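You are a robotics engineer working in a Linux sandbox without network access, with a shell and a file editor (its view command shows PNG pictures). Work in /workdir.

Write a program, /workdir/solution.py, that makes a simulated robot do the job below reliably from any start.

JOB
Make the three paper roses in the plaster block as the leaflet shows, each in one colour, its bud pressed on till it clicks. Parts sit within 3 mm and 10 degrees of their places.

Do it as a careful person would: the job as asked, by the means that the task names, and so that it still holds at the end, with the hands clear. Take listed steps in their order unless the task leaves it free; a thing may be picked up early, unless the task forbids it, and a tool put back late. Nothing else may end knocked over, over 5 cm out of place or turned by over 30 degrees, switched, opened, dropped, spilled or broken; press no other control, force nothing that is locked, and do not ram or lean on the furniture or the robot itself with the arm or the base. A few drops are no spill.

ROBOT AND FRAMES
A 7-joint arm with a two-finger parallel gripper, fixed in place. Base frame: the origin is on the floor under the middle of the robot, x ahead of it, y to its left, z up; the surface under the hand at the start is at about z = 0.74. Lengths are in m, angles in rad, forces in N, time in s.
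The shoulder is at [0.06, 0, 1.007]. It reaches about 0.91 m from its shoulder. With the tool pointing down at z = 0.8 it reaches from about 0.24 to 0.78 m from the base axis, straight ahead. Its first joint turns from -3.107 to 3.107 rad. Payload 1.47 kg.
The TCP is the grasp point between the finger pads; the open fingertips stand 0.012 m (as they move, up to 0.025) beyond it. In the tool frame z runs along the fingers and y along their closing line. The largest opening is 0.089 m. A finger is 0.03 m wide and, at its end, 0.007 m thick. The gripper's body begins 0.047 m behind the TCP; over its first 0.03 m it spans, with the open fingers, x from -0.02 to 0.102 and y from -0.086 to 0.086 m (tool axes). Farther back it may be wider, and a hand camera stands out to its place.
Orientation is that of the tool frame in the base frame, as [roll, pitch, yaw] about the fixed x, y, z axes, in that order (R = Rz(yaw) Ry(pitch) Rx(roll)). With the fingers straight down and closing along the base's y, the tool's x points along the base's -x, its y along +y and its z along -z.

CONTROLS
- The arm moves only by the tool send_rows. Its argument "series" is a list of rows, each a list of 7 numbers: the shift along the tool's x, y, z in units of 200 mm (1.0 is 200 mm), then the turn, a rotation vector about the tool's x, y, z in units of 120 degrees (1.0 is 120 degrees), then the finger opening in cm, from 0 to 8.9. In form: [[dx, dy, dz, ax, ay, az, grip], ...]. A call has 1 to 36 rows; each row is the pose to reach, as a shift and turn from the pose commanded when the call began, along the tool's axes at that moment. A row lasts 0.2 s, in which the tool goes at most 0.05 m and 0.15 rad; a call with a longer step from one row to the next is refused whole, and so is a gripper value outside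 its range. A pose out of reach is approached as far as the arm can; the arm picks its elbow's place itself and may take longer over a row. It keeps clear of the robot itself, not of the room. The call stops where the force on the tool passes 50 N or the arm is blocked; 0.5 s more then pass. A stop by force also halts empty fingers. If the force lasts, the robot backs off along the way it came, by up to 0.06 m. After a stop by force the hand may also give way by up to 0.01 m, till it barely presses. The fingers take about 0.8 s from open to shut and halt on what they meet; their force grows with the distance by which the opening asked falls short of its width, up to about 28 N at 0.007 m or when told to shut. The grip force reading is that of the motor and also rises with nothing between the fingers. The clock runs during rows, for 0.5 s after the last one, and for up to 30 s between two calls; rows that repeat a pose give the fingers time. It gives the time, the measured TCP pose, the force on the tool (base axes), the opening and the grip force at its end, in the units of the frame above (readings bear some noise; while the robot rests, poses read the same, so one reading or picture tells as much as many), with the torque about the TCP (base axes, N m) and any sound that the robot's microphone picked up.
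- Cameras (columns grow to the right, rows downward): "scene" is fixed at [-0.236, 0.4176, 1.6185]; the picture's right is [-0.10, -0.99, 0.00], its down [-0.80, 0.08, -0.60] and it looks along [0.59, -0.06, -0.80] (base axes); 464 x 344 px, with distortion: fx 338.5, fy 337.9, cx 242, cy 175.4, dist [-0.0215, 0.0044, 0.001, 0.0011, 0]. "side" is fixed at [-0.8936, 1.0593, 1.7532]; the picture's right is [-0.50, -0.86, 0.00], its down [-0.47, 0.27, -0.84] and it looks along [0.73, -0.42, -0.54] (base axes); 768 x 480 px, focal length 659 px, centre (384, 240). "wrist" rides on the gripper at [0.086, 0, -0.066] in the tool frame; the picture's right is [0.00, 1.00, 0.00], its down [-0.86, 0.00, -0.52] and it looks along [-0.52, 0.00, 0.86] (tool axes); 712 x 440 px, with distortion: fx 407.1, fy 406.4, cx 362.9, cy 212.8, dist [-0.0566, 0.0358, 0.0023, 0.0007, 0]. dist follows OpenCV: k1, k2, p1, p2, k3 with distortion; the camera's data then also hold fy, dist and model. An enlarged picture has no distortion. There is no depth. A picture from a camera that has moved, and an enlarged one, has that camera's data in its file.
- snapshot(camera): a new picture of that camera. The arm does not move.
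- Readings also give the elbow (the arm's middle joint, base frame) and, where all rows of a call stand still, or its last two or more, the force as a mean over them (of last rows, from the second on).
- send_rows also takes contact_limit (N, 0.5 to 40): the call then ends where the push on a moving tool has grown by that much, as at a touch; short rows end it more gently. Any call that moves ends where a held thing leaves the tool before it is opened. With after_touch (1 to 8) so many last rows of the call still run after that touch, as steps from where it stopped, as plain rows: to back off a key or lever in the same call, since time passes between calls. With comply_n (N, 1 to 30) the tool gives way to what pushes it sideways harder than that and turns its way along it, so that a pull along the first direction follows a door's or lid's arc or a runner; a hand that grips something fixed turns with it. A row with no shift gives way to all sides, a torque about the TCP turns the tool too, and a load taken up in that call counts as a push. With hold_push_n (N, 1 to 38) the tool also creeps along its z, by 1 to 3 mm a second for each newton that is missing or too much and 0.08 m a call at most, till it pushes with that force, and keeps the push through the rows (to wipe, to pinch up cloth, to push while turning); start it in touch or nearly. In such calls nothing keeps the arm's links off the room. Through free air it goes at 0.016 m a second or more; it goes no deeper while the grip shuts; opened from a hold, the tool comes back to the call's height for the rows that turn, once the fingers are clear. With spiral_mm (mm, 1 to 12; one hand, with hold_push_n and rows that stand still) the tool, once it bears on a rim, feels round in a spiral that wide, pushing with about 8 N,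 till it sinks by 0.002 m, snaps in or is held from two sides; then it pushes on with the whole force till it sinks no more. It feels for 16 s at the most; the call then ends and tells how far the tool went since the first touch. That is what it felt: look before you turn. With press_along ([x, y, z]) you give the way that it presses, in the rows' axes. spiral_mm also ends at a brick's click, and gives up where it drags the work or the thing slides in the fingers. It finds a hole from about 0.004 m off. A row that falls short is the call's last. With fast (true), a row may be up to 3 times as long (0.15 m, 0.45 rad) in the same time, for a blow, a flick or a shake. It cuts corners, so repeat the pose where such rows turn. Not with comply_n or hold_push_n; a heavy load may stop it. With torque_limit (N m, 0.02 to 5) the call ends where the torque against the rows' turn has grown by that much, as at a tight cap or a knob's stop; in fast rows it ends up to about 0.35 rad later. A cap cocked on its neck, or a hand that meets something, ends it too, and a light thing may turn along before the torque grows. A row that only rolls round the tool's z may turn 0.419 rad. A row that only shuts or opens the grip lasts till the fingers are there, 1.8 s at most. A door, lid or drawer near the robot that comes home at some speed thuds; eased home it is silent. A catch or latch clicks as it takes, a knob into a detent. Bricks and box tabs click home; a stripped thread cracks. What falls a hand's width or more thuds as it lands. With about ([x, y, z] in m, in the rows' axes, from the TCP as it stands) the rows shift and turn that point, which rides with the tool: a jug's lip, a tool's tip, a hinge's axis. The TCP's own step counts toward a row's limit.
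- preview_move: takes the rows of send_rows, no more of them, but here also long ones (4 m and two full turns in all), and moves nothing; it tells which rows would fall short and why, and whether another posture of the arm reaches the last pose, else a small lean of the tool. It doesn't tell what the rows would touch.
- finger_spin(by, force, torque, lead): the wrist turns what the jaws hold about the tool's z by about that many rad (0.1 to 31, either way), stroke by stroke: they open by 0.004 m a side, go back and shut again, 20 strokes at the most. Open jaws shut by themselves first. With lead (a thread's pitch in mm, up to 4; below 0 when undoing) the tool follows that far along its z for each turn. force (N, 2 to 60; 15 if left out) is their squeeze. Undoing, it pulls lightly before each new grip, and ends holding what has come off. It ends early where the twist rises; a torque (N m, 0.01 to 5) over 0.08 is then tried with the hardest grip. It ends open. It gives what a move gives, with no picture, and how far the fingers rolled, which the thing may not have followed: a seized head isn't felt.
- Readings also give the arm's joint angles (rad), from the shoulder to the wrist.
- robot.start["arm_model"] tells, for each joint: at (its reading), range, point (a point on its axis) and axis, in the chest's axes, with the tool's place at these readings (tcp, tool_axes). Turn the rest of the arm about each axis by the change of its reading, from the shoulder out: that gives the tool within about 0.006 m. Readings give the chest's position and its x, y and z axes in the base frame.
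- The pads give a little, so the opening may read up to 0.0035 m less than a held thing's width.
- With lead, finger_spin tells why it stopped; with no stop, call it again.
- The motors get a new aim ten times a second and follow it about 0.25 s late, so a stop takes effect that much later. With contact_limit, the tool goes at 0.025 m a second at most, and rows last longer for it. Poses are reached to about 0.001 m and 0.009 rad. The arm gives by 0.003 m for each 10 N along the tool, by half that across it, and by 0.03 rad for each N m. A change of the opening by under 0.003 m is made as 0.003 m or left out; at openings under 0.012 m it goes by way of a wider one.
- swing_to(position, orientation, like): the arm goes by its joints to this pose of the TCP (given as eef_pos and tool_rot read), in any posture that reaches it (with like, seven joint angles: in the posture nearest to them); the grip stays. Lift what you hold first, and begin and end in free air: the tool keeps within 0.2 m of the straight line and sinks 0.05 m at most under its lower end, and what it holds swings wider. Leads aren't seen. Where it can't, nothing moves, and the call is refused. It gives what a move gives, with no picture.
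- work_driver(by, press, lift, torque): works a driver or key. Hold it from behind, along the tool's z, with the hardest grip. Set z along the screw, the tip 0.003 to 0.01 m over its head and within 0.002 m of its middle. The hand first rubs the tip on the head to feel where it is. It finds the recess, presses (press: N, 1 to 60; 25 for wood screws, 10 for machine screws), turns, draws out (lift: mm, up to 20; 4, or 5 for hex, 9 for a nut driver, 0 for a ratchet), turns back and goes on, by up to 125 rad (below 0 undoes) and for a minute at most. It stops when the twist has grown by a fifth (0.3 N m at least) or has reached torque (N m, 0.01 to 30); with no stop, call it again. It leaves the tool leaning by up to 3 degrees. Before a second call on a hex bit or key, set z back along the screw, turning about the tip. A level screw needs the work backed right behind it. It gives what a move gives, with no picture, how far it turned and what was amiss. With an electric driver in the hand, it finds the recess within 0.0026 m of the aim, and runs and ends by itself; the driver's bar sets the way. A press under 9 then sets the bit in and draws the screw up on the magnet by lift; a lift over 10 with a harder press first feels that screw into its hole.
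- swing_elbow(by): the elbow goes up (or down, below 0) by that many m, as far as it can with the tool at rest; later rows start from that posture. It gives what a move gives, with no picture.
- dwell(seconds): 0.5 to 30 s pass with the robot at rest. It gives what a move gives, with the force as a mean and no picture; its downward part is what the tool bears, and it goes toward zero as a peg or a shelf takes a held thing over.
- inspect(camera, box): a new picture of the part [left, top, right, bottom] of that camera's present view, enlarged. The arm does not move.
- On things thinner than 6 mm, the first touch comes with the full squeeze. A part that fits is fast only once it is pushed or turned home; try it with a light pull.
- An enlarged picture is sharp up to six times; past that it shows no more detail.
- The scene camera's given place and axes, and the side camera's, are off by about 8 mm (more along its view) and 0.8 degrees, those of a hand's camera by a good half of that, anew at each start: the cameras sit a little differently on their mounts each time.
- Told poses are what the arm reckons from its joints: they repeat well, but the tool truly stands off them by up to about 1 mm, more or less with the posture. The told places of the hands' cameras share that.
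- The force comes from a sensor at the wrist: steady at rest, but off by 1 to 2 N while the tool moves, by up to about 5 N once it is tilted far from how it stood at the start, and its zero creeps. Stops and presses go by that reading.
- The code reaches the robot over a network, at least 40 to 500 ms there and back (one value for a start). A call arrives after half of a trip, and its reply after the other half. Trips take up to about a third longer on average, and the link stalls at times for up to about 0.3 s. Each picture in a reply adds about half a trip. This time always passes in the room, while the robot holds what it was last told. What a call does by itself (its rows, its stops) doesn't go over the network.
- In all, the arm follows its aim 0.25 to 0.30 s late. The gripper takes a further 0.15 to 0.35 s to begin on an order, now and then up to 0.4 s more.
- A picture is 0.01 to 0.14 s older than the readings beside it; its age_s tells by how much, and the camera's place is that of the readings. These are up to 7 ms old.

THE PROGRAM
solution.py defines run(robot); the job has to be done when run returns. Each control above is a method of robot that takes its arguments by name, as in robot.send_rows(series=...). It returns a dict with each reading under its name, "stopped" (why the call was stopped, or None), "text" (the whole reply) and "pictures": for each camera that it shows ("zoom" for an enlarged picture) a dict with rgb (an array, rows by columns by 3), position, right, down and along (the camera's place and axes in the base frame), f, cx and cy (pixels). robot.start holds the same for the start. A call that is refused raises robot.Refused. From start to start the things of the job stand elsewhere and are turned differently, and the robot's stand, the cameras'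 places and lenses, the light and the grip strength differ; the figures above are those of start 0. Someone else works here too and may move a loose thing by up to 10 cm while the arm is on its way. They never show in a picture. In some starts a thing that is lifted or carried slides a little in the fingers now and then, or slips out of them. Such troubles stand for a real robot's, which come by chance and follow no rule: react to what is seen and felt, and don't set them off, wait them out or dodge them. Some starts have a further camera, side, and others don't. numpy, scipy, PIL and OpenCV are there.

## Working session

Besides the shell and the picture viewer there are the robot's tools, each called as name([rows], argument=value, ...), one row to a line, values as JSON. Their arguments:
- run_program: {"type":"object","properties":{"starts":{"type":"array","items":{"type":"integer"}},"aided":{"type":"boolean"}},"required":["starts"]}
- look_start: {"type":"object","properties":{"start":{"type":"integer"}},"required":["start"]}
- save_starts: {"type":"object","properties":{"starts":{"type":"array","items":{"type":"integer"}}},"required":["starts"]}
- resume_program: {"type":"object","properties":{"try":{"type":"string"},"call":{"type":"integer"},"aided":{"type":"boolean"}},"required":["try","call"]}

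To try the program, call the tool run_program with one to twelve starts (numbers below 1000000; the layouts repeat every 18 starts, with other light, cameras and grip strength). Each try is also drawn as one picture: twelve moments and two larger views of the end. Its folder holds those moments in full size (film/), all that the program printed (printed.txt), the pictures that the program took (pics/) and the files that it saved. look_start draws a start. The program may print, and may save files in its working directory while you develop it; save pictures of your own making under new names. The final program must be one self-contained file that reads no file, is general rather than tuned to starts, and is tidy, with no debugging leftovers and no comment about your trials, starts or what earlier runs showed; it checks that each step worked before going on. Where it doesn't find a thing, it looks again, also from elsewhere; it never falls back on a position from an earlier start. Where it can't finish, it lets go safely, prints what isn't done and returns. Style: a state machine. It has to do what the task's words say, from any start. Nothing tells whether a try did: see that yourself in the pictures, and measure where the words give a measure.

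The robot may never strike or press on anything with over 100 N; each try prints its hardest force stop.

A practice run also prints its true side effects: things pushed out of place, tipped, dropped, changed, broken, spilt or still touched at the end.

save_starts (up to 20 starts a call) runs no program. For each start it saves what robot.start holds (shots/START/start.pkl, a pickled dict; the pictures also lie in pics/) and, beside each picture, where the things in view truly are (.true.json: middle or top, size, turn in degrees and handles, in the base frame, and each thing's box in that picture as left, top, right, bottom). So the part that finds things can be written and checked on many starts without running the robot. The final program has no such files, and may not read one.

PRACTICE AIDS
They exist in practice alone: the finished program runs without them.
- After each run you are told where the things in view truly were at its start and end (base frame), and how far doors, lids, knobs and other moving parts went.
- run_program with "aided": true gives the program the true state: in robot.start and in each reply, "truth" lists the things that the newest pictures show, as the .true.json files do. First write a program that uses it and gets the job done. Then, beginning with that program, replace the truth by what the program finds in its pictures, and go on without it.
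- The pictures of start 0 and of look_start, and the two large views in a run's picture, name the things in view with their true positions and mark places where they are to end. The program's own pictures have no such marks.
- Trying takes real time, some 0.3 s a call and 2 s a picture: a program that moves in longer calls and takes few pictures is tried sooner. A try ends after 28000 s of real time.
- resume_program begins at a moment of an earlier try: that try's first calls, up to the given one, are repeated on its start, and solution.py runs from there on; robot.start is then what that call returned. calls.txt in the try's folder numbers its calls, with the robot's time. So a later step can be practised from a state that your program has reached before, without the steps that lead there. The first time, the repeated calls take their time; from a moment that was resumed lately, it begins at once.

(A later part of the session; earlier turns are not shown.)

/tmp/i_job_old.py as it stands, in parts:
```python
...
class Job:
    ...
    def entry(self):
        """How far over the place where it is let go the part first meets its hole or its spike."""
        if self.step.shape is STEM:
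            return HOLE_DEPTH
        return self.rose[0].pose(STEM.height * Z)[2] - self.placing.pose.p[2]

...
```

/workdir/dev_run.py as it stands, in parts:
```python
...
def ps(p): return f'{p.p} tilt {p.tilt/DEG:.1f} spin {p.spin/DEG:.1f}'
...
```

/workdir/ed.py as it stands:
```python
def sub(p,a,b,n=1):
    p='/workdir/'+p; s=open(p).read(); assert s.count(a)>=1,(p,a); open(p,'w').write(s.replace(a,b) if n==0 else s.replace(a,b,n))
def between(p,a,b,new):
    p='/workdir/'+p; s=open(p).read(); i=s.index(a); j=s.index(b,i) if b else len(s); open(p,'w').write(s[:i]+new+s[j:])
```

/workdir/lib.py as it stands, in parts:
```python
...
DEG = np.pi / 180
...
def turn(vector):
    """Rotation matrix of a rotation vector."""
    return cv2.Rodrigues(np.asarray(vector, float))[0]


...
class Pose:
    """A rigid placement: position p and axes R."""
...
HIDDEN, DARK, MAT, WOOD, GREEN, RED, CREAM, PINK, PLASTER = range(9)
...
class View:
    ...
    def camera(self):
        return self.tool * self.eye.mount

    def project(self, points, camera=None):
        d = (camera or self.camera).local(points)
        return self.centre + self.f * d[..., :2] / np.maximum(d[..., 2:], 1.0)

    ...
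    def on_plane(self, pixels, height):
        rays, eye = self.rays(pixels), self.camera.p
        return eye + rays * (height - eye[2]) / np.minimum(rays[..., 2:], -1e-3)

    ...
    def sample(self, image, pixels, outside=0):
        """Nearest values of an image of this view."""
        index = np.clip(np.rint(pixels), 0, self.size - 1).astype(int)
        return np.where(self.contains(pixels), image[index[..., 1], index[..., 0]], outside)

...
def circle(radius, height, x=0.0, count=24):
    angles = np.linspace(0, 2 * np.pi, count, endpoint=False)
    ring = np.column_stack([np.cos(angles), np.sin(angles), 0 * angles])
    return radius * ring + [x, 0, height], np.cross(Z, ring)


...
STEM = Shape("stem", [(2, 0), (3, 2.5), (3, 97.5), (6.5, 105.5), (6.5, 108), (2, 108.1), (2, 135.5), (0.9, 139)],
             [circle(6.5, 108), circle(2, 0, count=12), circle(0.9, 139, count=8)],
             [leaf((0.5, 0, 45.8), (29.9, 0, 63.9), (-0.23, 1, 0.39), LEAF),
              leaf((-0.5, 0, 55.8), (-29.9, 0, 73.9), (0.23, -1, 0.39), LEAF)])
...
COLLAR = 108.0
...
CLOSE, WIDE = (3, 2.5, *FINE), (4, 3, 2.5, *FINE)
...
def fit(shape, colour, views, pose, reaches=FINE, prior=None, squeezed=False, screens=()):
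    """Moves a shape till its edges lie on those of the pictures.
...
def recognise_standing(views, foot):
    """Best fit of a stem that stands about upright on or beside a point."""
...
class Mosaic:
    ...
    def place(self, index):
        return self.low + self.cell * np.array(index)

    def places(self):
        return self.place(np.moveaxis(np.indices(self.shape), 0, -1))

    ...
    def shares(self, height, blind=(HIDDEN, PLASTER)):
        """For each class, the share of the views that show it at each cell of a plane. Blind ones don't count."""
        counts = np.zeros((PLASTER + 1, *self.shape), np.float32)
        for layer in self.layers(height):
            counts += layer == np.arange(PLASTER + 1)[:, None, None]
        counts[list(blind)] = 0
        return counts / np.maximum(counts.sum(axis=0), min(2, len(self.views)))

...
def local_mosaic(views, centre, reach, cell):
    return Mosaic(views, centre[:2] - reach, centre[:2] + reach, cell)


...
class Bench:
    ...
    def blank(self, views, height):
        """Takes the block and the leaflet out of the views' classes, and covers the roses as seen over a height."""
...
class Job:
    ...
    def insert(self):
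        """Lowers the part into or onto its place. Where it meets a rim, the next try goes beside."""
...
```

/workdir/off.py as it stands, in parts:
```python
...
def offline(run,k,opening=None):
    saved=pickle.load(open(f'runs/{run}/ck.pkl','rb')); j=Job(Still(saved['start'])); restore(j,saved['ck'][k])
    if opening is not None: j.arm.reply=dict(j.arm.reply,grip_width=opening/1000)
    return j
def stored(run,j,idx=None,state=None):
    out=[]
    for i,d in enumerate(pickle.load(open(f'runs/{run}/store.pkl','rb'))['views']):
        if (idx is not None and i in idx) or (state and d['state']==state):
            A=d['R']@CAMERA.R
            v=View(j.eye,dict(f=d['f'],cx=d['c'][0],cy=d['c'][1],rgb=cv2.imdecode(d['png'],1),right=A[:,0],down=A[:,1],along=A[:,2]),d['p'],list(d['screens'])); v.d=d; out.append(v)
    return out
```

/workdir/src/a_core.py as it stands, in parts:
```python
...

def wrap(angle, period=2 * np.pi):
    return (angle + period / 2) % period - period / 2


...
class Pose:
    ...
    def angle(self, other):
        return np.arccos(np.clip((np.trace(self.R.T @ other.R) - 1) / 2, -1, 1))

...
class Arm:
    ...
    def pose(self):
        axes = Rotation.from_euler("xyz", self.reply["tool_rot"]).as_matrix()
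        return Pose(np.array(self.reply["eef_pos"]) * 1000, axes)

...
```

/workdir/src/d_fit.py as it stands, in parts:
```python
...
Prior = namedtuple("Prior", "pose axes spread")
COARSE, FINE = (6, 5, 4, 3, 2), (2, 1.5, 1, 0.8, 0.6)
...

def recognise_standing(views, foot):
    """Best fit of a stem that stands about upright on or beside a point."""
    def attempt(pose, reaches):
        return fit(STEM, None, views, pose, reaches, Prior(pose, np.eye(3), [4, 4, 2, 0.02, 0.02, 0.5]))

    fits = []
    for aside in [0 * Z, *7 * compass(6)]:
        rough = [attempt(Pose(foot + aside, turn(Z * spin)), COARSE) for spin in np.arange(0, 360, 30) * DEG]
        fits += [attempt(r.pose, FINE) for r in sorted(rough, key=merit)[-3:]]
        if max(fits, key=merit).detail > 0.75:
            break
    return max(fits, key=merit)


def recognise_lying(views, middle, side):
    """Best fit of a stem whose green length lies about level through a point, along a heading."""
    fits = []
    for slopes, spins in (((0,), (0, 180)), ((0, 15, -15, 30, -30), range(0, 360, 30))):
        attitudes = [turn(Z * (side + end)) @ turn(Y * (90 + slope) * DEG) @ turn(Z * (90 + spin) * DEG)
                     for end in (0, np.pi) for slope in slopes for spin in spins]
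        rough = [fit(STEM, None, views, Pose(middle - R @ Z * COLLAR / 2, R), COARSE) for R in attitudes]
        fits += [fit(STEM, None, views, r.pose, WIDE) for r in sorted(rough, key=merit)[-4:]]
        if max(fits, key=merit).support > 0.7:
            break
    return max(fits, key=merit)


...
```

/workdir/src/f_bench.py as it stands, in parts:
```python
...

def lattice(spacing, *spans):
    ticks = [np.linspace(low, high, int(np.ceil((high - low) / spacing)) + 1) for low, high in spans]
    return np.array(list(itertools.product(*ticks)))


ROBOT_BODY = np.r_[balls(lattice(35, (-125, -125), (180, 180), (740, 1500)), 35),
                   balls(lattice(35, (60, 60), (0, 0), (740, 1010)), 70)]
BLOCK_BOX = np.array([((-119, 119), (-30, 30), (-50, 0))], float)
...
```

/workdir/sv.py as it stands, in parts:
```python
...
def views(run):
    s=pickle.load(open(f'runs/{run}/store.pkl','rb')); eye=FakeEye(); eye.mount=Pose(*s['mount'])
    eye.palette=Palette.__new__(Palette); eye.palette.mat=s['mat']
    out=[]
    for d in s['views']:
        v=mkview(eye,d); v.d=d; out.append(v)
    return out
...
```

```bash
cd /workdir && cat dev_run.py inj.py off.py sm.py sv.py sg.py lg.sh mk.sh build.sh ck.py ed.py; cat dev.py | head -60
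```

```text
import pickle,time,traceback,os,sys
np.set_printoptions(precision=2,suppress=True,linewidth=200)
DEV=dict(stop=None,resume=None,loud=False)
LOG=open('log.txt','w'); STORE=[]; CK={}
def log(*a,loud=False):
    print(*a,file=LOG); LOG.flush()
    if loud or DEV['loud']: print(*a)
def ps(p): return f'{p.p} tilt {p.tilt/DEG:.1f} spin {p.spin/DEG:.1f}'
class Spy:
    def __init__(s,r): s.r=r; s.last_truth=s.q=None; s.start=r.start; s.Refused=r.Refused; s.n=0; s.truth={}; s.clock=0
    def __getattr__(s,name):
        f=getattr(s.r,name)
        def call(**kw):
            s.n+=1
            try: r=f(**kw)
            except s.Refused as e: s.n-=1; log('   REFUSED',s.n,name,e,*([np.array(kw['like']),np.array(kw['position'])*1000,'from',s.q] if 'like' in kw else [])); raise
            s.clock=r.get('clock',s.clock); s.q=np.array(r['joint angles']) if 'joint angles' in r else s.q
            for t in r.get('truth',[]): s.truth[t['name']+str(np.round(t['centre'],2))]=t
            s.last_truth=r.get('truth') or getattr(s,'last_truth',None)
            if name in('send_rows','swing_to'):
                ex={k:v for k,v in kw.items() if k not in('series','position','orientation','like')}
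                snd=[l for l in r['text'].split('\n') if any(w in l.lower() for w in('sound','click','thud','heard'))]
                log(f'   {s.n} {name[:5]} {len(kw.get("series",[]))} {ex or ""} p',np.array(r['eef_pos'])*1000,'w %.1f/%.0f'%(r['grip_width']*1000,r['grasp_force']),'F',np.array(r['ft_force']),r['stopped'] or '',snd or '',*(['q',np.array(r['joint angles']),'want',np.array(kw['like']),np.array(kw['position'])*1000] if name=='swing_to' else []))
            return r
        return call
def _store(f):
    def g(s,*a,**k):
        v=f(s,*a,**k); v.index=len(STORE); spy=s.arm.robot
        STORE.append(dict(png=cv2.imencode('.jpg',v.rgb,[1,97,cv2.IMWRITE_JPEG_SAMPLING_FACTOR,cv2.IMWRITE_JPEG_SAMPLING_FACTOR_444])[1],f=v.f,c=v.centre,p=v.tool.p,R=v.tool.R,screens=list(v.screens),call=spy.n,state=DEV.get('state'),fits=[],truth=getattr(spy,'last_truth',None)))
        log(f'   {spy.n} picture #{v.index}')
        return v
    return g
Eye.wide=_store(Eye.wide); Eye.close=_store(Eye.close)
_fit,_depth=fit,[0]
def _note(name,shape,views,r,start=None):
    log(f'   {name} {shape.name} #{[getattr(v,"index",None) for v in views]} sup {r.support:.2f} det {r.detail:.2f} n {r.count}',ps(r.pose),'' if start is None else f'moved {r.pose(shape.middle)-start(shape.middle)} {r.pose.angle(start)/DEG:.1f}deg')
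    for v in views:
        if hasattr(v,'index'): STORE[v.index]['fits'].append((shape.name,r.pose.p,r.pose.R,r.support,r.detail))
def fit(shape,colour,views,pose,*a,**k):
    r=_fit(shape,colour,views,pose,*a,**k)
    if not _depth[0]: _note('fit',shape,views,r,pose)
    return r
def _quiet(f,note=None):
    def g(*a,**k):
        _depth[0]+=1
        try: r=f(*a,**k)
        finally: _depth[0]-=1
        if note and not _depth[0]: note(a,r)
        return r
    return g
recognise=_quiet(recognise,lambda a,r:_note('recognise',a[0],a[2],r))
recognise_standing=_quiet(recognise_standing,lambda a,r:_note('standing',STEM,a[0],r))
seek=_quiet(seek,lambda a,r:_note('seek',a[0],a[2],r,a[3]))
recognise_lying=_quiet(recognise_lying,lambda a,r:_note('lying',STEM,a[0],r))
recognise_held=_quiet(recognise_held,lambda a,r:_note('held',a[0],[a[1]],r,a[2]))
Bench.update=_quiet(Bench.update,lambda a,r:log('   spots',[(s.colour,*np.int32(s.middle[:2]).tolist(),round(s.radius),'S'*s.standing) for s in a[0].spots]))
SHAPES={s.name:s for s in (STEM,*LAYERS)}
import zlib
_ZC={}
def _z(a):
    b=zlib.compress(pickle.dumps(a)); return _ZC.setdefault(b,b)
def _u(b): return pickle.loads(zlib.decompress(b)) if isinstance(b,bytes) else b
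def checkpoint(j):
    b=j.bench; P=lambda p:p and (p.p,p.R)
    return dict(v2=1,call=j.arm.robot.n,left=len(j.steps),mount=P(j.eye.mount),mat=j.eye.palette.mat,block=P(b.block),table=b.table,leaflet=P(b.leaflet),spots=[tuple(s) for s in b.spots],
      roses=[[(p.shape.name,p.colour,P(p.pose)) for p in r] for r in b.roses],mats=_z(b.mats.astype(np.float16)),free=_z(b.free),aim=P(j.arm.aim),grip=j.arm.grip)
def restore(j,c):
    P=lambda p:p and Pose(*p)
    j.steps=STEPS[-c['left']-(0 if c.get('v2') else 3):]; j.eye.mount=P(c['mount']); j.eye.palette=Palette.__new__(Palette); j.eye.palette.mat=c['mat']; j.eye.palette.known=True
    b=j.bench=Bench(P(c['block'])); b.table=c['table']; b.leaflet=P(c['leaflet']); b.spots=[Spot(*s) for s in c['spots']]
    b.roses=[[Part(SHAPES[n],co,P(p)) for n,co,p in r] for r in c['roses']]; b.mats=_u(c['mats']).astype(np.float32); b.free=_u(c['free']); b.mosaic=bench_mosaic([],2.0)
    if not c.get('v2'):
        for r in b.roses:
            if r:
                by=(r[3+(len(r)>4)].pose.p-r[0].pose.p)*[1,1,0]; r[:]=[p._replace(pose=Pose([*(r[0].pose.p+by)[:2],p.pose.p[2]],p.pose.R)) for p in r]
    j.arm.aim=P(c['aim']); j.arm.grip=c['grip']; j.pilot=Pilot(j.arm,j.eye,b)
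class Stop(BaseException): pass
def SI(j): return STEPS.index(j.steps[0]) if j.steps else 21
def _state(name):
    f=getattr(Job,name)
    def g(j):
        st=j.steps[0] if j.steps else None
        DEV['state']=f'{SI(j)}:{name}'
        if name=='begin' and j.setbacks==0 and not j.tried:
            CK.setdefault(SI(j),checkpoint(j))
            if DEV['stop'] is not None and SI(j)>=DEV['stop']: raise Stop()
        if name!='begin': log(f'{DEV["state"]} {st and st.shape and st.shape.name} {st and st.rose} call {j.arm.robot.n} t {j.arm.robot.clock:.0f} real {time.time()-T0:.0f}')
        try: return f(j)
        except Exception as e:
            if not isinstance(e,Setback): log(traceback.format_exc()[-900:],loud=True)
            log(f'SETBACK {DEV["state"]} {st and st.shape and st.shape.name} call {j.arm.robot.n}: {str(e)[:110]}',loud=not DEV.get('quiet')); raise
    setattr(Job,name,g)
for _n in 'begin review straighten survey calibrate locate grasp align insert release press verify recover finish give_up set_down drag'.split():
    if hasattr(Job,_n): _state(_n)
def _tell(name,show):
    f=getattr(Job,name)
    def g(j,*a,**k):
        t=time.process_time(); r=f(j,*a,**k); log(f'   {name} ({time.process_time()-t:.1f}s)',show(j,r)); return r
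    setattr(Job,name,g)
_tell('choose_grasp',lambda j,r:r[0] and f'cost {r[0].cost:.1f} open {r[1]:.0f} in part: {ps(r[0].pose)} tool {ps(j.part.pose*r[0].pose)}')
_tell('bring',lambda j,r:f'err {j.arm.pose.p-j.arm.aim.p} part err {(j.arm.pose*j.held).p-(j.arm.aim*j.held).p} at {(j.arm.pose*j.held).p} seat {j.placing.pose.p} cost {j.placing.cost:.1f} x {j.arm.aim.R[:,0]} z {j.arm.aim.axis}')
_tell('measure_held',lambda j,r:f'held {j.held.p} axis {j.held.axis}')
def run(robot):
    global T0; T0=time.time()
    spy=Spy(robot); saved=None
    if DEV['resume']:
        saved=pickle.load(open(f'/workdir/runs/{DEV["resume"][0]}/ck.pkl','rb'))
        spy.start={**saved['start'],**{k:v for k,v in robot.start.items() if k!='pictures'}}; spy.start['pictures']=saved['start']['pictures']
    job=Job(spy)
    if saved:
        c=saved['ck'][DEV['resume'][1]]; restore(job,c); spy.n=c['call']; job.survey_=job.survey; 
        first=[len(DEV['resume'])<3]
        if not first[0]: job.arm.aim=job.arm.pose; job.arm.grip=job.arm.opening; job.setbacks=1; spy.n=DEV['resume'][2]
        def survey():
            if first[0]: first[0]=False; return job.begin
            return job.survey_()
        job.survey=survey
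    try: job.run()
    except Stop: pass
    except Exception: log(traceback.format_exc()[-1500:],loud=True)
    log(f'END left {len(job.steps)} calls {spy.n} pictures {len(STORE)} t {spy.clock:.0f} real {time.time()-T0:.0f} cpu {time.process_time():.0f}',loud=True)
    st={k:v for k,v in spy.start.items() if k!='pictures'}; st['pictures']={'wrist':job.eye.lens}
    pickle.dump(dict(start=st,ck=CK),open('ck.pkl','wb'))
    pickle.dump(dict(views=STORE,mount=(job.eye.mount.p,job.eye.mount.R),mat=job.eye.palette and job.eye.palette.mat),open('store.pkl','wb'))
# injected slips: DEV['p'][layer] = chance; DEV['near'] = share of them that happen at the rose
_align=Job.align; _bring=Job.bring; _rng=None; _done=set(); _due=[None]
def _drop(j):
    a=j.arm; g=a.grip; p=(a.pose*j.held).p; a.set_grip(g+24); a.set_grip(g)
    log(f'INJECTED {SI(j)} {j.step.shape.name} at {np.int32(p-j.mouth())} from mouth',loud=DEV.get('tell'))
    j.check_held()
def align(j):
    global _rng
    a=j.arm; k=SI(j)
    if _rng is None: _rng=np.random.default_rng(int(abs(j.bench.block.p[0])*100)+DEV.get('seed',0))
    if k not in _done and not (j.step.shape is STEM and j.part.pose.tilt>.5):
        _done.add(k)
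        if _rng.random()<DEV.get('p',{}).get(k//3,0):
            if _rng.random()<DEV.get('near',.5): _due[0]=k
            else:
                here=(a.pose*j.held).p
                for _ in range(30):
                    s=_rng.uniform(*DEV.get('span',(0.05,0.8))); p=here+s*(j.mouth()-here); p[2]=j.bench.table+_rng.uniform(110,230)
                    R=a.aim.R@turn(Y*_rng.uniform(-15,25)*DEG*(j.step.shape not in(STEM,BUD)))@turn(X*_rng.uniform(-20,20)*DEG)
                    tool=Pose(p-R@j.held.p,R)
                    if j.pilot.roomy(j.bench.obstacles(),tool,28):
                        j.pilot.travel(tool); _drop(j)
    return _align(j)
def bring(j,pose,*a):
    if _due[0]==SI(j):
        _due[0]=None; goal=pose*j.held.inverse(); s=_rng.uniform(0.2,1)
        t=j.arm.aim.toward(goal,s); t=Pose([*(t.p[:2]+_rng.normal(0,3,2)),max(t.p[2],goal.p[2]-8)],t.R)
        j.pilot.follow([(Pose([*j.arm.aim.p[:2],max(t.p[2],j.arm.aim.p[2])],j.arm.aim.R),10),(t,20)]); _drop(j)
    return _bring(j,pose,*a)
Job.align=align; Job.bring=bring; _state('align')
_give=Job.give_up
def give_up(j):
    st=j.step; log(f'GAVE UP {st.shape and st.shape.name} {st.rose}',loud=True)
    with suppress(Exception):
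        if j.held: j.set_down()
    j.let_go(Z)
    j.steps=[s for s in j.steps if s.rose!=st.rose]; j.steps.insert(0,st)
    return j.advance
Job.give_up=give_up
"""offline job from a checkpoint"""
import os,sys,pickle,numpy as np
os.chdir('/workdir'); os.system('./build.sh lib')
src=open('lib.py').read()+'\n'+open('dev_run.py').read().replace("open('log.txt','w')","open('/tmp/off_log.txt','w')")
exec(compile(src,'off_lib','exec'),globals())
class Still:
    class Refused(Exception): pass
    def __init__(s,start): s.start=start; s.n=0; s.clock=0
def offline(run,k,opening=None):
    saved=pickle.load(open(f'runs/{run}/ck.pkl','rb')); j=Job(Still(saved['start'])); restore(j,saved['ck'][k])
    if opening is not None: j.arm.reply=dict(j.arm.reply,grip_width=opening/1000)
    return j
def stored(run,j,idx=None,state=None):
    out=[]
    for i,d in enumerate(pickle.load(open(f'runs/{run}/store.pkl','rb'))['views']):
        if (idx is not None and i in idx) or (state and d['state']==state):
            A=d['R']@CAMERA.R
            v=View(j.eye,dict(f=d['f'],cx=d['c'][0],cy=d['c'][1],rgb=cv2.imdecode(d['png'],1),right=A[:,0],down=A[:,1],along=A[:,2]),d['p'],list(d['screens'])); v.d=d; out.append(v)
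    return out
"""sm.py PREFIX [all]: one line per step with setbacks"""
import glob,re,sys
short={'the part is not to be seen':'unseen','the part is not on its place':'notplace','the part has slipped out':'slip','the part is no longer where it was':'moved','the fingers met something on the way to the part':'met','the fingers did not close on the part':'noclose','there is no free way':'noway','the rose is not as it was left':'rose?','the part is not in the fingers as it should be':'held?',"the part lay out of the fingers' reach":'DRAG','the part has shifted in the fingers':'shift',"the fingers can't get at the part":'cantget','the part does not go into its place':'nogo','the part sticks on its way down':'sticks'}
ok=bad=0
for f in sorted(glob.glob(f'runs/{sys.argv[1]}*/log.txt')):
    steps={}; cur=None
    for l in open(f):
        m=re.match(r'^(\d+):(\w+) (.*?) call',l)
        if m: cur=int(m.group(1)); steps.setdefault(cur,[m.group(3)])
        if m and m.group(2)=='set_down': steps[cur].append('down')
        if l.startswith('INJECTED'): steps[cur].append('INJ'+re.search(r'\[.*\]',l).group(0).replace('  ',' '))
        m=re.match(r'SETBACK \d+:(\w+).*?call \d+: (.*)',l)
        if m: steps[cur].append(short.get(m.group(2),m.group(1)+':'+m.group(2)[:40]))
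        if l.startswith('GAVE') or l.startswith('Stopped') : steps[cur].append('**FAIL')
    for k,s in steps.items():
        t=' '.join(s); fail='FAIL' in t
        if 'INJ' in t: bad+=fail; ok+=not fail
        if fail or (len(sys.argv)>2 and len([x for x in s[1:] if x!='down'])): print(f[5:-8].replace('_start','_'),k,t.replace('slip down','sd'))
print('injected ok',ok,'failed',bad)
"""sv.py RUN i j k.. | state-substring : montage of stored views with fits"""
from dev import *
SH={s.name:s for s in (STEM,SPIKE,BLOCK,LEAFLET,*LAYERS)}
def views(run):
    s=pickle.load(open(f'runs/{run}/store.pkl','rb')); eye=FakeEye(); eye.mount=Pose(*s['mount'])
    eye.palette=Palette.__new__(Palette); eye.palette.mat=s['mat']
    out=[]
    for d in s['views']:
        v=mkview(eye,d); v.d=d; out.append(v)
    return out
if __name__=='__main__':
    V=views(sys.argv[1]); args=sys.argv[2:]; raw='raw' in args; args=[a for a in args if a!='raw']
    idx=[int(a) for a in args] if args[0].lstrip('-').isdigit() else [i for i,v in enumerate(V) if any(a in v.d['state'] for a in args)]
    ims=[]
    for i in idx:
        v=V[i]; im=bgr(v,0.75)
        if not raw:
            for n,p,R,s,d in v.d['fits']: draw(v,SH[n],Pose(p,R),im=im,r=1.0 if len(idx)<7 else 1.5)
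        ims.append(im)
    nc=1 if len(idx)==1 else 2 if len(idx)<=4 else 3 if len(idx)<=9 else 4 if len(idx)<=16 else 6
    w=min(900,1500//nc)
    mont(ims,'v/a.png',nc,w,int(w*0.75),labels=[f'{i} {V[i].d["state"]}' for i in idx])
"""sg.py RUN:idx ... montage over several runs"""
from sv import *
ims=[];lab=[];C={}
for a in sys.argv[1:]:
    run,idx=a.split(':'); V=C.get(run) or C.setdefault(run,views(run))
    for i in idx.split(','):
        v=V[int(i)]; im=bgr(v,.75)
        for n,p,R,s,d in v.d['fits'][-1:]: draw(v,SH[n],Pose(p,R),im=im,r=.9)
        ims.append(im); lab.append(f'{run[4:]} {i} {v.d["state"]}')
nc=min(len(ims),3 if len(ims)<10 else 4); w=1400//nc if nc>1 else 700
mont(ims,'v/a.png',nc,w,int(w*.66),labels=lab)
#!/bin/bash
# lg.sh RUN FROM TO [all]: log of steps FROM..TO
awk -v a=$2 -v b=$3 '/^[0-9]+:/{split($1,x,":"); s=x[1]+0} s>=a && s<=b' /workdir/runs/$1/log.txt | if [ -z "$4" ]; then grep -v -E "picture #|swing 0  p.*\]  *$|send_ [0-9]+  p.*\]  *$"; else grep -v "picture #"; fi | sed -e 's/stopped in row/STOP/; s/: the force on the tool changed[^[]*/ /; s/  */ /g' | cut -c1-220
#!/bin/bash
# mk.sh "python statements" : dev build with options
cd /workdir; echo "$1" > /tmp/opt.py; ./build.sh dev_run.py /tmp/opt.py; python3 -c "import ast;ast.parse(open('solution.py').read())"
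#!/bin/bash
# build.sh [extra files] -> solution.py ; lib.py is always the plain concatenation
cd /workdir; python3 - "$@" <<'PY'
import glob,sys
parts=[open(f).read().strip('\n') for f in sorted(glob.glob('src/*.py'))]
text='\n\n\n'.join(parts)+'\n'
open('lib.py','w').write(text)
if sys.argv[1:]!=['lib']:
    open('solution.py','w').write(text+''.join('\n\n'+open(f).read() for f in sys.argv[1:]))
PY
import pickle,sys
print({k:c['call'] for k,c in pickle.load(open(f'/workdir/runs/{sys.argv[1]}/ck.pkl','rb'))['ck'].items()})
def sub(p,a,b,n=1):
    p='/workdir/'+p; s=open(p).read(); assert s.count(a)>=1,(p,a); open(p,'w').write(s.replace(a,b) if n==0 else s.replace(a,b,n))
def between(p,a,b,new):
    p='/workdir/'+p; s=open(p).read(); i=s.index(a); j=s.index(b,i) if b else len(s); open(p,'w').write(s[:i]+new+s[j:])
import pickle,cv2,numpy as np,sys,time,os
os.system('./build.sh lib')
from lib import *
import lib
from mont import mont
np.set_printoptions(precision=2,suppress=True,linewidth=200)
class FakeEye(Eye):
    def __init__(s): s.mount=CAMERA; s.palette=None
def mkview(eye,d):
    A=d['R']@CAMERA.R
    pic=dict(f=d['f'],cx=d['c'][0],cy=d['c'][1],rgb=cv2.imdecode(d['png'],1),right=A[:,0],down=A[:,1],along=A[:,2])
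    v=View(eye,pic,d['p'],d['screens'] if 'screens' in d else list(corners(finger_boxes(d['opening']+1)+[-1,1]))); v.truth=d.get('truth'); return v
def load(run):
    s=pickle.load(open(f'runs/{run}/store.pkl','rb')); eye=FakeEye()
    V={k:mkview(eye,d) for k,d in s.items() if k!='truth'}
    return eye,V,s.get('truth')
def bgr(v,g=1.0): return np.clip(255*(v.rgb/255.)**g,0,255).astype(np.uint8)[...,::-1].copy()
def dots(im,uv,col=(0,255,255),r=1.3):
    for q in np.reshape(uv,(-1,2)):
        if np.all(abs(q)<5000): cv2.circle(im,tuple(int(x) for x in q*8),int(r*8),col,-1,cv2.LINE_AA,3)
RUNS=['009_start0','009_start7','009_start9','009_start11']
PAL=np.array([[60,0,60],[0,0,0],[140,120,90],[60,120,170],[0,200,0],[0,0,230],[255,255,255],[220,130,255],[128,128,128]],np.uint8)
def prep(run):
    eye,V,T=load(run); S=[v for k,v in V.items() if k.startswith('survey')]
    eye.palette=Palette(S); b=find_block(S,790)
    top=calibrate(eye,S+[v for k,v in V.items() if k.startswith('cal')],b)
    for v in V.values():
        for k in ('covered','classes'): v.__dict__.pop(k,None)
    return eye,V,T,S,b,top
def draw(v,shape,pose,g=0.7,im=None,r=1.2):
    im=bgr(v,g) if im is None else im
    P,N,W,D=shape.edges(pose.local(v.camera.p)); uv=v.project(pose(P))
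    dots(im,uv[W==1],r=r); dots(im,uv[W<1],(255,255,0),r=r); return im
def kind(name):
    sh=STEM if 'stem' in name else CALYX if 'calyx' in name else LARGE if 'large' in name else MEDIUM if 'medium' in name else SMALL if 'small' in name else BUD
    co=RED if 'red' in name else PINK if 'pink' in name else CREAM if 'cream' in name else GREEN
    return sh,co
def old_eye():
    eye=FakeEye(); eye.mount=Pose(CAMERA.p+[-2.173,5.558,4.809],turn(np.array([-2.784,-1.352,4.795])*1e-3)@CAMERA.R)
    eye.palette=Palette([old_view(eye,'004_start2/calyx_top'),old_view(eye,'004_start2/calyx_side')]); return eye
def old_view(eye,n,opening=88):
    d=pickle.load(open(f'runs/{n}.pkl','rb')); return View(eye,d['pic'],d['p']*1000,list(corners(finger_boxes(opening+1)+[-1,1])))
def refit(build,x,sig,items,reaches,pose_sig=[.5,.5,.5,.01,.01,.05]):
    """items: [view,pose,colour(,sig)] ; joint GN on shape params and per-view poses"""
    x0=np.array(x,float); x=x0.copy(); P0=[it[1] for it in items]; n=len(x)
    for reach in reaches:
        sh=build(x); shs=[build(x+1e-5*e) for e in np.eye(n)]
        H=np.diag(1/np.array(sig,float)**2); g=-H@(x-x0); back=[]
        for it,p0 in zip(items,P0):
            v,pose,co=it[:3]; e=pose.local(v.camera.p); P,N,W,D=sh.edges(e); W=W*0+1
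            off,cl,seen=find_edges(v,pose(P),N@pose.R.T,reach,co)
            Js=np.zeros((len(P),n))
            for i,s2 in enumerate(shs):
                P2=s2.edges(e)[0]
                if len(P2)==len(P): Js[:,i]=np.clip(((P2-P)*N).sum(1)/1e-5,-30,30)
            Nw=N@pose.R.T; Jp=np.c_[Nw,np.cross(pose(P)-pose.p,Nw)]
            w=W*cl*seen/(1+(off/(0.4*reach))**2)/(0.1+.4*reach)**2
            A=np.diag(1/np.array(it[3] if len(it)>3 else pose_sig)**2); away=np.r_[pose.p-p0.p,turn_vector(pose.R@p0.R.T)]
            Hpp=Jp.T*w@Jp+A; gp=Jp.T*w@off-A@away; Hsp=Js.T*w@Jp; K=np.linalg.inv(Hpp)
            H=H+Js.T*w@Js-Hsp@K@Hsp.T; g=g+Js.T*w@off-Hsp@K@gp; back.append((K,gp,Hsp))
```

```bash
cd /workdir && python3 sm.py 032 all | head -90; ls runs | tail -30; nproc
```

```text
032_30 0 stem 0 INJ[ 6 8 21] insert:the arm did not get there
032_30 3 calyx 0 INJ[ 1 -17 24] slip sd notplace
032_30 4 calyx 1 INJ[ 4 -10 22] slip sd notplace DRAG DRAG DRAG DRAG DRAG **FAIL
032_30 5 calyx 2 unseen DRAG DRAG DRAG DRAG DRAG DRAG **FAIL
032_30 12 small ring 0 INJ[-40 49 32] sd
032_30 15 bud 0 INJ[-8 27 16] slip sd notplace DRAG DRAG DRAG DRAG DRAG **FAIL
032_31 0 stem 0 INJ[ 140 -269  95] slip
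032_31 2 stem 2 down INJ[-10  4 22] slip slip notplace down down
032_31 5 calyx 2 INJ[-22 -10 27] slip sd notplace noclose sd grasp:stopped in row 4: the held thing left th down grasp:stopped in row 4: the held thing left th down noclose **FAIL
032_31 6 large ring 0 INJ[ 1 -20 25] slip sd notplace
032_31 7 large ring 1 INJ[-2 0 20] slip sd
032_31 9 medium ring 0 down INJ[ 7 -11 23] slip sd
032_31 10 medium ring 1 INJ[-4 20 25] slip sd notplace unseen notplace unseen notplace unseen **FAIL
032_32 2 stem 2 unseen notplace unseen notplace unseen notplace unseen **FAIL
032_32 3 calyx 0 INJ[-9 30 26] slip sd
032_32 4 calyx 1 grasp:stopped in row 4: the held thing left th down moved
032_32 7 large ring 1 INJ[-10 -3 21] slip sd notplace unseen notplace unseen notplace unseen **FAIL
032_32 15 bud 0 INJ[ 9 -12 17] slip sd DRAG DRAG DRAG DRAG DRAG DRAG **FAIL
032_33 5 calyx 2 sd notplace DRAG DRAG DRAG DRAG DRAG **FAIL
032_33 7 large ring 1 INJ[-117 158  70] sd down
032_33 16 bud 1 noway noway noway noway noway noway noway **FAIL
032_33 18 None 0 noway noway noway noway noway noway noway **FAIL
032_34 6 large ring 0 INJ[-23 -19 27] slip sd notplace moved down
032_34 7 large ring 1 INJ[-15 -18 24] slip sd notplace down
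032_34 8 large ring 2 INJ[ 1 -5 21] slip sd
032_34 10 medium ring 1 INJ[ 71 -209 -40] sd
032_34 11 medium ring 2 INJ[ 11 -24 26] slip sd notplace met met met met met **FAIL
032_35 1 stem 1 grasp:stopped in row 6: the held thing left th
032_35 2 stem 2 unseen grasp:stopped in row 6: the held thing left th unseen notplace unseen notplace unseen **FAIL
032_35 3 calyx 0 INJ[-14 -2 23] slip sd notplace
032_35 6 large ring 0 INJ[-16 -2 23] slip sd notplace
032_35 7 large ring 1 align:the held thing left the tool; the comman align:the held thing left the tool; the comman down
032_35 12 small ring 0 INJ[ -5 -32 27] slip sd down align:the held thing left the tool; the comman align:the held thing left the tool; the comman down
032_36 7 large ring 1 INJ[-93 120  3] sd
032_36 8 large ring 2 INJ[31 8 27] slip sd DRAG DRAG DRAG DRAG DRAG DRAG **FAIL
032_36 9 medium ring 0 INJ[ 2 2 21] slip sd notplace unseen notplace unseen notplace unseen **FAIL
032_36 13 small ring 1 INJ[ 1 -5 21] slip sd
032_36 16 bud 1 INJ[-21 24 15] slip sd DRAG unseen DRAG
032_37 3 calyx 0 INJ[-21  0 25] slip sd notplace
032_37 5 calyx 2 DRAG DRAG DRAG DRAG DRAG DRAG DRAG **FAIL
032_37 9 medium ring 0 INJ[-5 3 20] slip sd
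032_37 10 medium ring 1 INJ[-20 -17 27] slip sd notplace down
032_37 12 small ring 0 INJ[-5 -5 20] slip sd
032_37 16 bud 1 INJ[-69 70 66] sd
032_38 1 stem 1 INJ[11 -3 22] slip slip notplace
032_38 2 stem 2 unseen notplace down
032_38 5 calyx 2 INJ[-14 19 25] slip sd notplace DRAG DRAG DRAG DRAG
032_38 8 large ring 2 INJ[ -4 -209  -9] sd
032_38 15 bud 0 INJ[-68 -62 58] sd DRAG DRAG DRAG DRAG DRAG DRAG **FAIL
032_38 16 bud 1 unseen DRAG unseen DRAG unseen DRAG unseen **FAIL
032_39 3 calyx 0 INJ[ 1 -4 20] slip sd notplace
032_39 7 large ring 1 INJ[ 10 -19 24] slip sd notplace
032_39 8 large ring 2 INJ[-28 -18 27] slip sd DRAG DRAG notplace DRAG DRAG DRAG **FAIL
032_39 16 bud 1 INJ[-42 19 13] slip sd DRAG unseen DRAG DRAG notplace DRAG **FAIL
injected ok 30 failed 12
028_start6
028_start8
029_start14
029_start15
029_start16
029_start17
029_start8
030_start18
030_start19
030_start20
030_start21
030_start22
030_start23
030_start24
030_start25
030_start26
030_start27
030_start28
030_start29
031_start26
032_start30
032_start31
032_start32
032_start33
032_start34
032_start35
032_start36
032_start37
032_start38
032_start39
2
```

```bash
cd /workdir && ./lg.sh 032_start32 2 2 | head -30; cat > /tmp/t1.py <<'EOF'
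import sys; sys.path.insert(0,'/workdir')
from off import *
for run,idx,true in (('032_start32',(40,41),(513,322,745,-104)),('032_start35',(91,92),(526,327,746,-92))):
    j=offline(run,2); V=stored(run,j,idx=idx)
    sp=[s for s in j.bench.spots if s.standing]; print(sp)
    mid=np.array([*true[:2],815.])
    j.bench.blank(V,mid[2])
    m=local_mosaic(V,mid,STEM.field,1.0)
    heights = j.bench.table + np.array([36, 50, 80, 92, 104, 112])
    score = cv2.GaussianBlur(sum(m.shares(z)[GREEN] for z in heights) / len(heights), (0, 0), 1.4 / m.cell)
    print(score.max(), m.place(np.unravel_index(score.argmax(), score.shape)))
    gaps=np.linalg.norm(m.places()-m.place(np.unravel_index(score.argmax(), score.shape)),axis=2)
    w=np.where(gaps < 36, np.maximum(score - 0.8 * score.max(), 0), 0); print('foot',np.tensordot(w,m.places())/w.sum())
    r=recognise_standing(V,np.array(true[:3],float)); print(ps(r.pose),r.support,r.detail)
    r=fit(STEM,None,V,Pose(true[:3],turn(Z*true[3]*DEG)),WIDE); print(ps(r.pose),r.support,r.detail)
    print([v.camera.p for v in V])
    cv2.imwrite(f'v/s_{run}.png',np.uint8(255*score))
EOF
python3 /tmp/t1.py; python3 sg.py 032_start32:40,41 032_start35:91,92
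```

```text
2:locate stem 2 call 110 t 197 real 277
 111 swing 0 p [515.8 106.5 951.9] w 14.0/0 F [-0.3 0.1 0. ] q [ 0.12 -0.09 0.1 2.23 0.04 0.85 0.62] want [ 0.21 -0.09 0.01 2.23 0.03 0.86 0.64] [515.44 105.71 951.71]
 112 swing 0 p [522.3 260.5 964.3] w 14.0/0 F [-0.3 0.2 0.4] q [ 0.28 0.01 0.23 2.13 0.04 0.7 -0.14] want [ 0.5 0.01 -0. 2.13 0.05 0.7 -0.15] [522.71 260.24 964.35]
 standing stem #[41, 40] sup 0.49 det 0.32 n 622 [510.53 322.45 738.39] tilt 0.3 spin 88.1 
 lying stem #[40, 41] sup 0.30 det 0.25 n 614 [506.18 353.37 721.07] tilt 55.5 spin -68.2 
SETBACK 2:locate stem call 115: the part is not to be seen
2:recover stem 2 call 115 t 204 real 291
2:survey stem 2 call 116 t 212 real 295
 117 swing 0 p [ 562. -233.6 1052.2] w 14.0/0 F [0.1 0.2 0. ] q [-0.66 0.17 0.15 1.64 0.19 1.24 -0.85] want [-0.67 0.17 0.17 1.64 0.18 1.24 -0.85] [ 562.13 -233.47 1051.55]
 118 swing 0 p [ 67.7 -564.5 1089.7] w 14.0/0 F [-0.3 0.1 0.4] q [-1.71 0.4 -0.03 1.2 0.4 1.65 -1.83] want [-1.73 0.39 -0. 1.21 0.39 1.64 -1.82] [ 68.25 -564.57 1089.54]
 fit block #[48, 49, 47, 50] sup 0.84 det 0.59 n 593 [433.89 -56.98 788.03] tilt 0.0 spin -175.5 moved [ 0.13 -0.49 0.02] 0.0deg
 fit block #[48, 49, 47, 50] sup 0.84 det 0.59 n 593 [433.89 -56.98 788.03] tilt 0.0 spin -175.5 moved [-2.11 3.02 0.02] 0.5deg
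 spots [(4, 513, 322, 30, 'S'), (4, 400, 256, 18, ''), (4, 286, 192, 17, ''), (4, 494, -430, 18, ''), (5, 404, 150, 26, ''), (5, 536, -246, 19, ''), (5, 374, 374, 12, ''), (5, 468, -512, 6, ''), (6, 488, 234, 27, ''), (6
2:locate stem 2 call 148 t 254 real 358
 149 swing 0 p [240.7 534.6 983.1] w 14.0/0 F [-0.4 0.3 0.2] q [ 0.74 0.31 0.55 1.67 -0.09 1.15 -0.69] want [ 0.75 0.3 0.54 1.67 -0.08 1.15 -0.69] [240.65 534.63 982.92]
 150 swing 0 p [458.9 349.6 965.5] w 14.0/0 F [-0.6 0.2 0.4] q [ 0.62 0.01 0.11 2.13 -0.05 0.7 0.15] want [ 0.73 0.01 -0. 2.13 -0.05 0.7 0.15] [458.72 350.27 965.31]
 standing stem #[57, 58] sup 0.48 det 0.28 n 618 [510.33 322.07 737.01] tilt 0.2 spin 87.7 
 lying stem #[57, 58] sup 0.31 det 0.32 n 615 [505.52 352.03 716.9 ] tilt 55.7 spin -67.0 
2:verify stem 2 call 153 t 274 real 378
 154 swing 0 p [490.7 99.2 965.1] w 14.0/0 F [-0.1 0.3 0.5] q [ 0.33 -0.16 -0.06 2.25 -0.14 0.95 0.9 ] want [ 0.27 -0.16 0. 2.25 -0.13 0.95 0.9 ] [490.7 99.63 965.14]
 155 swing 0 p [412.8 -47.3 972.8] w 14.0/0 F [-0.3 0.4 0.3] q [-0. -0.34 0.04 2.37 -0.3 1.2 1.94] want [ 0.04 -0.34 0. 2.37 -0.31 1.2 1.95] [412.86 -46.62 972.85]
 standing stem #[59, 60] sup 0.12 det 0.09 n 624 [349.92 -59.89 758.33] tilt 2.6 spin -25.6 
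SETBACK 2:verify stem call 158: the part is not on its place
2:recover stem 2 call 158 t 286 real 393
2:survey stem 2 call 159 t 291 real 396
 160 swing 0 p [ 345.5 -146.9 1058.5] w 14.0/0 F [-0.1 0.6 0.3] q [-0.52 -0.44 0.06 2.19 -0.02 1.51 0.67] want [-0.52 -0.44 0.06 2.18 -0.02 1.51 0.67] [ 345.64 -146.45 1059.01]
 161 swing 0 p [ 292.1 -339.9 1081.9] w 14.0/0 F [0. 0.5 0.2] q [-1.04 -0.14 -0.03 1.86 0.18 1.54 -0.6 ] want [-1.11 -0.14 0.03 1.85 0.18 1.54 -0.6 ] [ 292.22 -339.64 1082.39]
 162 swing 0 p [ 88.5 -503.8 1089.4] w 14.0/0 F [-0.4 1.1 0.1] q [-1.59 0.16 -0.12 1.52 0.4 1.58 -1.89] want [-1.7 0.16 -0. 1.52 0.38 1.57 -1.88] [ 88.39 -504.1 1089.54]
 fit block #[67, 68, 66, 69] sup 0.84 det 0.61 n 521 [433.8 -56.91 788.05] tilt 0.0 spin -175.5 moved [ 0.04 -0.43 0.04] 0.0deg
 fit block #[67, 68, 66, 69] sup 0.84 det 0.61 n 521 [433.8 -56.91 788.05] tilt 0.0 spin -175.5 moved [1.8 3.09 0.04] 0.5deg
[Spot(colour=4, middle=array([513.3 , 322.03, 814.79]), radius=30.0, standing=True)]
0.8743766 [514.47 322.47]
foot [513.39 327.29]
[513.06 322.03 744.65] tilt 0.1 spin -103.9 0.7607339002379435 0.8619230806709245
[513.06 322.03 744.64] tilt 0.1 spin -103.9 0.7604530203539571 0.8621612717612255
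[array([ 576.02,  297.73, 1062.83]), array([ 512.35,  387.49, 1063.83])]
[]
0.8908833 [524.47 326.47]
foot [525.89 335.32]
[524.12 326.47 746.09] tilt 2.1 spin -91.9 0.7180421851572765 0.8718471326816876
[524.12 326.47 746.07] tilt 2.1 spin -91.9 0.7181162627796507 0.8717445903390367
[array([ 522.69,  390.73, 1063.05]), array([ 585.02,  300.11, 1061.94])]
```

View /workdir/v/a.png

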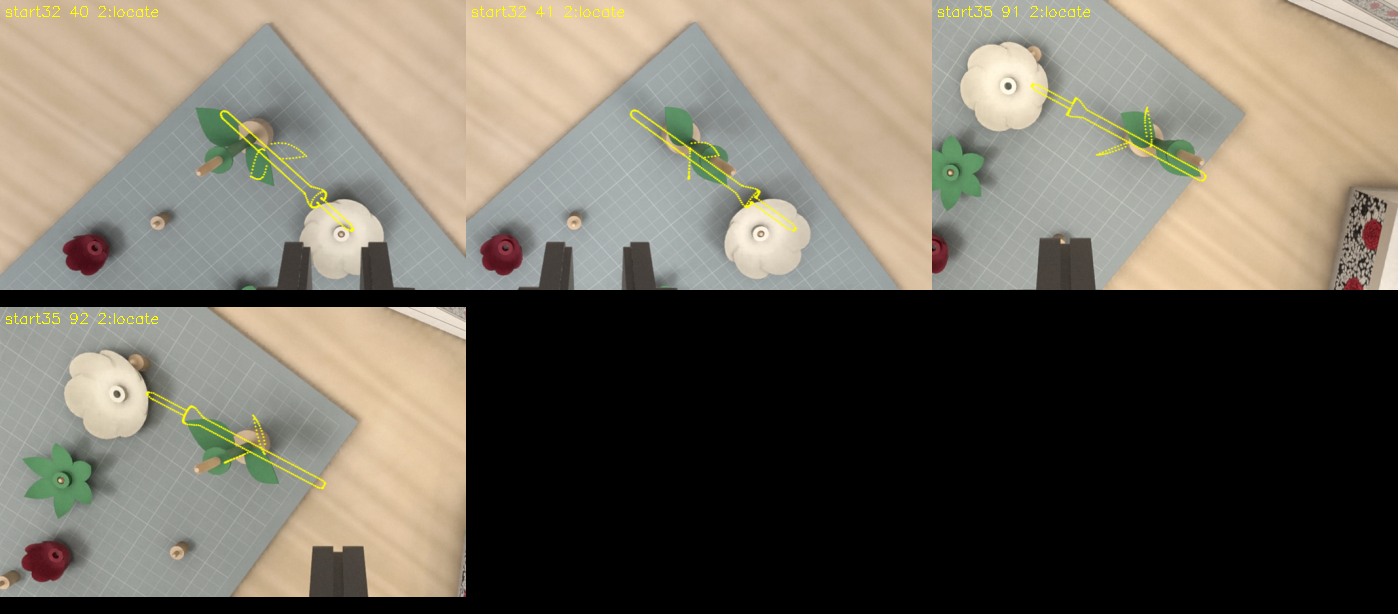

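```bash
cd /workdir && cp -r src /tmp/src_032 && python3 - <<'EOF'
from ed import *
between('src/d_fit.py','def recognise_standing','def recognise_lying','''def recognise_standing(views, foot):
    """Best fit of a stem that stands about upright near a point, begun where its leaves and shaft show green."""
    def attempt(pose, reaches):
        return fit(STEM, None, views, pose, reaches, Prior(pose, np.eye(3), [4, 4, 2, 0.02, 0.02, 0.5]))

    marks = [0.85 * outline + 0.15 * outline.mean(axis=0) for outline in STEM.details]
    marks = np.concatenate([*marks, circle(5, COLLAR)[0], np.outer(np.arange(30, COLLAR, 4), Z)])
    feet, starts = foot + lattice(2, (-12, 12), (-12, 12), (0, 0)), []
    for R in (turn(Z * spin * DEG) for spin in range(0, 360, 10)):
        points = feet[:, None] + marks @ R.T
        green = sum(view.sample(view.classes, view.project(points)) == GREEN for view in views).sum(axis=1)
        starts.append((green.max(), Pose(feet[green.argmax()], R)))
    fits = []
    for _, start in sorted(starts, key=lambda entry: -entry[0])[:16]:
        fits += [attempt(start, WIDE), attempt(start, COARSE + FINE)]
        if len(fits) > 6 and max(fits, key=merit).detail > 0.75:
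            break
    return max(fits, key=merit)


''')
sub('src/f_bench.py','''def lattice(spacing, *spans):
    ticks = [np.linspace(low, high, int(np.ceil((high - low) / spacing)) + 1) for low, high in spans]
    return np.array(list(itertools.product(*ticks)))


''','')
sub('src/a_core.py','''def wrap(angle''','''def lattice(spacing, *spans):
    """Points that fill a box, at most so far apart."""
    ticks = [np.linspace(low, high, int(np.ceil((high - low) / spacing)) + 1) for low, high in spans]
    return np.array(list(itertools.product(*ticks)))


def wrap(angle''')
EOF
cat > t_stand.py <<'EOF'
import sys,glob,time
from sv import *
from collections import defaultdict
rng=np.random.default_rng(0); tot=bad=0; T=0
for run in sorted(glob.glob('runs/03[02]*/store.pkl')):
    run=run.split('/')[1]; V=views(run); G=defaultdict(list)
    for i,v in enumerate(V):
        if v.d['state'] in('0:locate','1:locate','2:locate'): G[v.d['state']].append(i)
    for st,idx in G.items():
        for a in range(0,min(len(idx),4)-1,2):
            pair=[V[i] for i in idx[a:a+2]]
            tr=[t for v in pair for t in (v.d.get('truth') or []) if 'stem' in t['name']]
            c=pair[0].on_plane(pair[0].size/2,815)
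            f=[x for x in pair[0].d['fits'] if x[0]=='stem']
            if not f or Pose(*f[0][1:3]).tilt>.1: continue
            foot=np.r_[f[0][1][:2]+rng.uniform(-7,7,2),746]
            t=time.time(); r=recognise_standing(pair,foot); T+=time.time()-t; tot+=1
            if min(r.support,r.detail)<.62 or (f[0][3]>.6 and r.pose.angle(Pose(*f[0][1:3]))>.1):
                bad+=1; print(run,idx[a:a+2],'old %.2f %.2f'%f[0][3:],'new %.2f %.2f'%(r.support,r.detail),r.pose.p,r.pose.spin/DEG)
print(tot,bad,T/tot)
EOF
time python3 t_stand.py
```

```text
030_start22 [62, 63] old 0.30 0.26 new 0.31 0.23 [429.46 320.05 743.92] 103.90625535551091
030_start26 [59, 60] old 0.30 0.18 new 0.30 0.17 [592.89  40.6  742.67] -37.127829540839556
032_start31 [63, 64] old 0.29 0.28 new 0.26 0.34 [447.22 350.01 744.01] -69.60497948161003
032_start38 [78, 79] old 0.18 0.27 new 0.19 0.26 [465.24  18.13 744.32] 149.26867435825048
032_start38 [95, 96] old 0.20 0.24 new 0.22 0.22 [464.22  12.37 746.04] 144.2629179005187
74 5 0.4210325253976358
real	0m47.369s
user	0m45.531s
sys	0m1.857s
```

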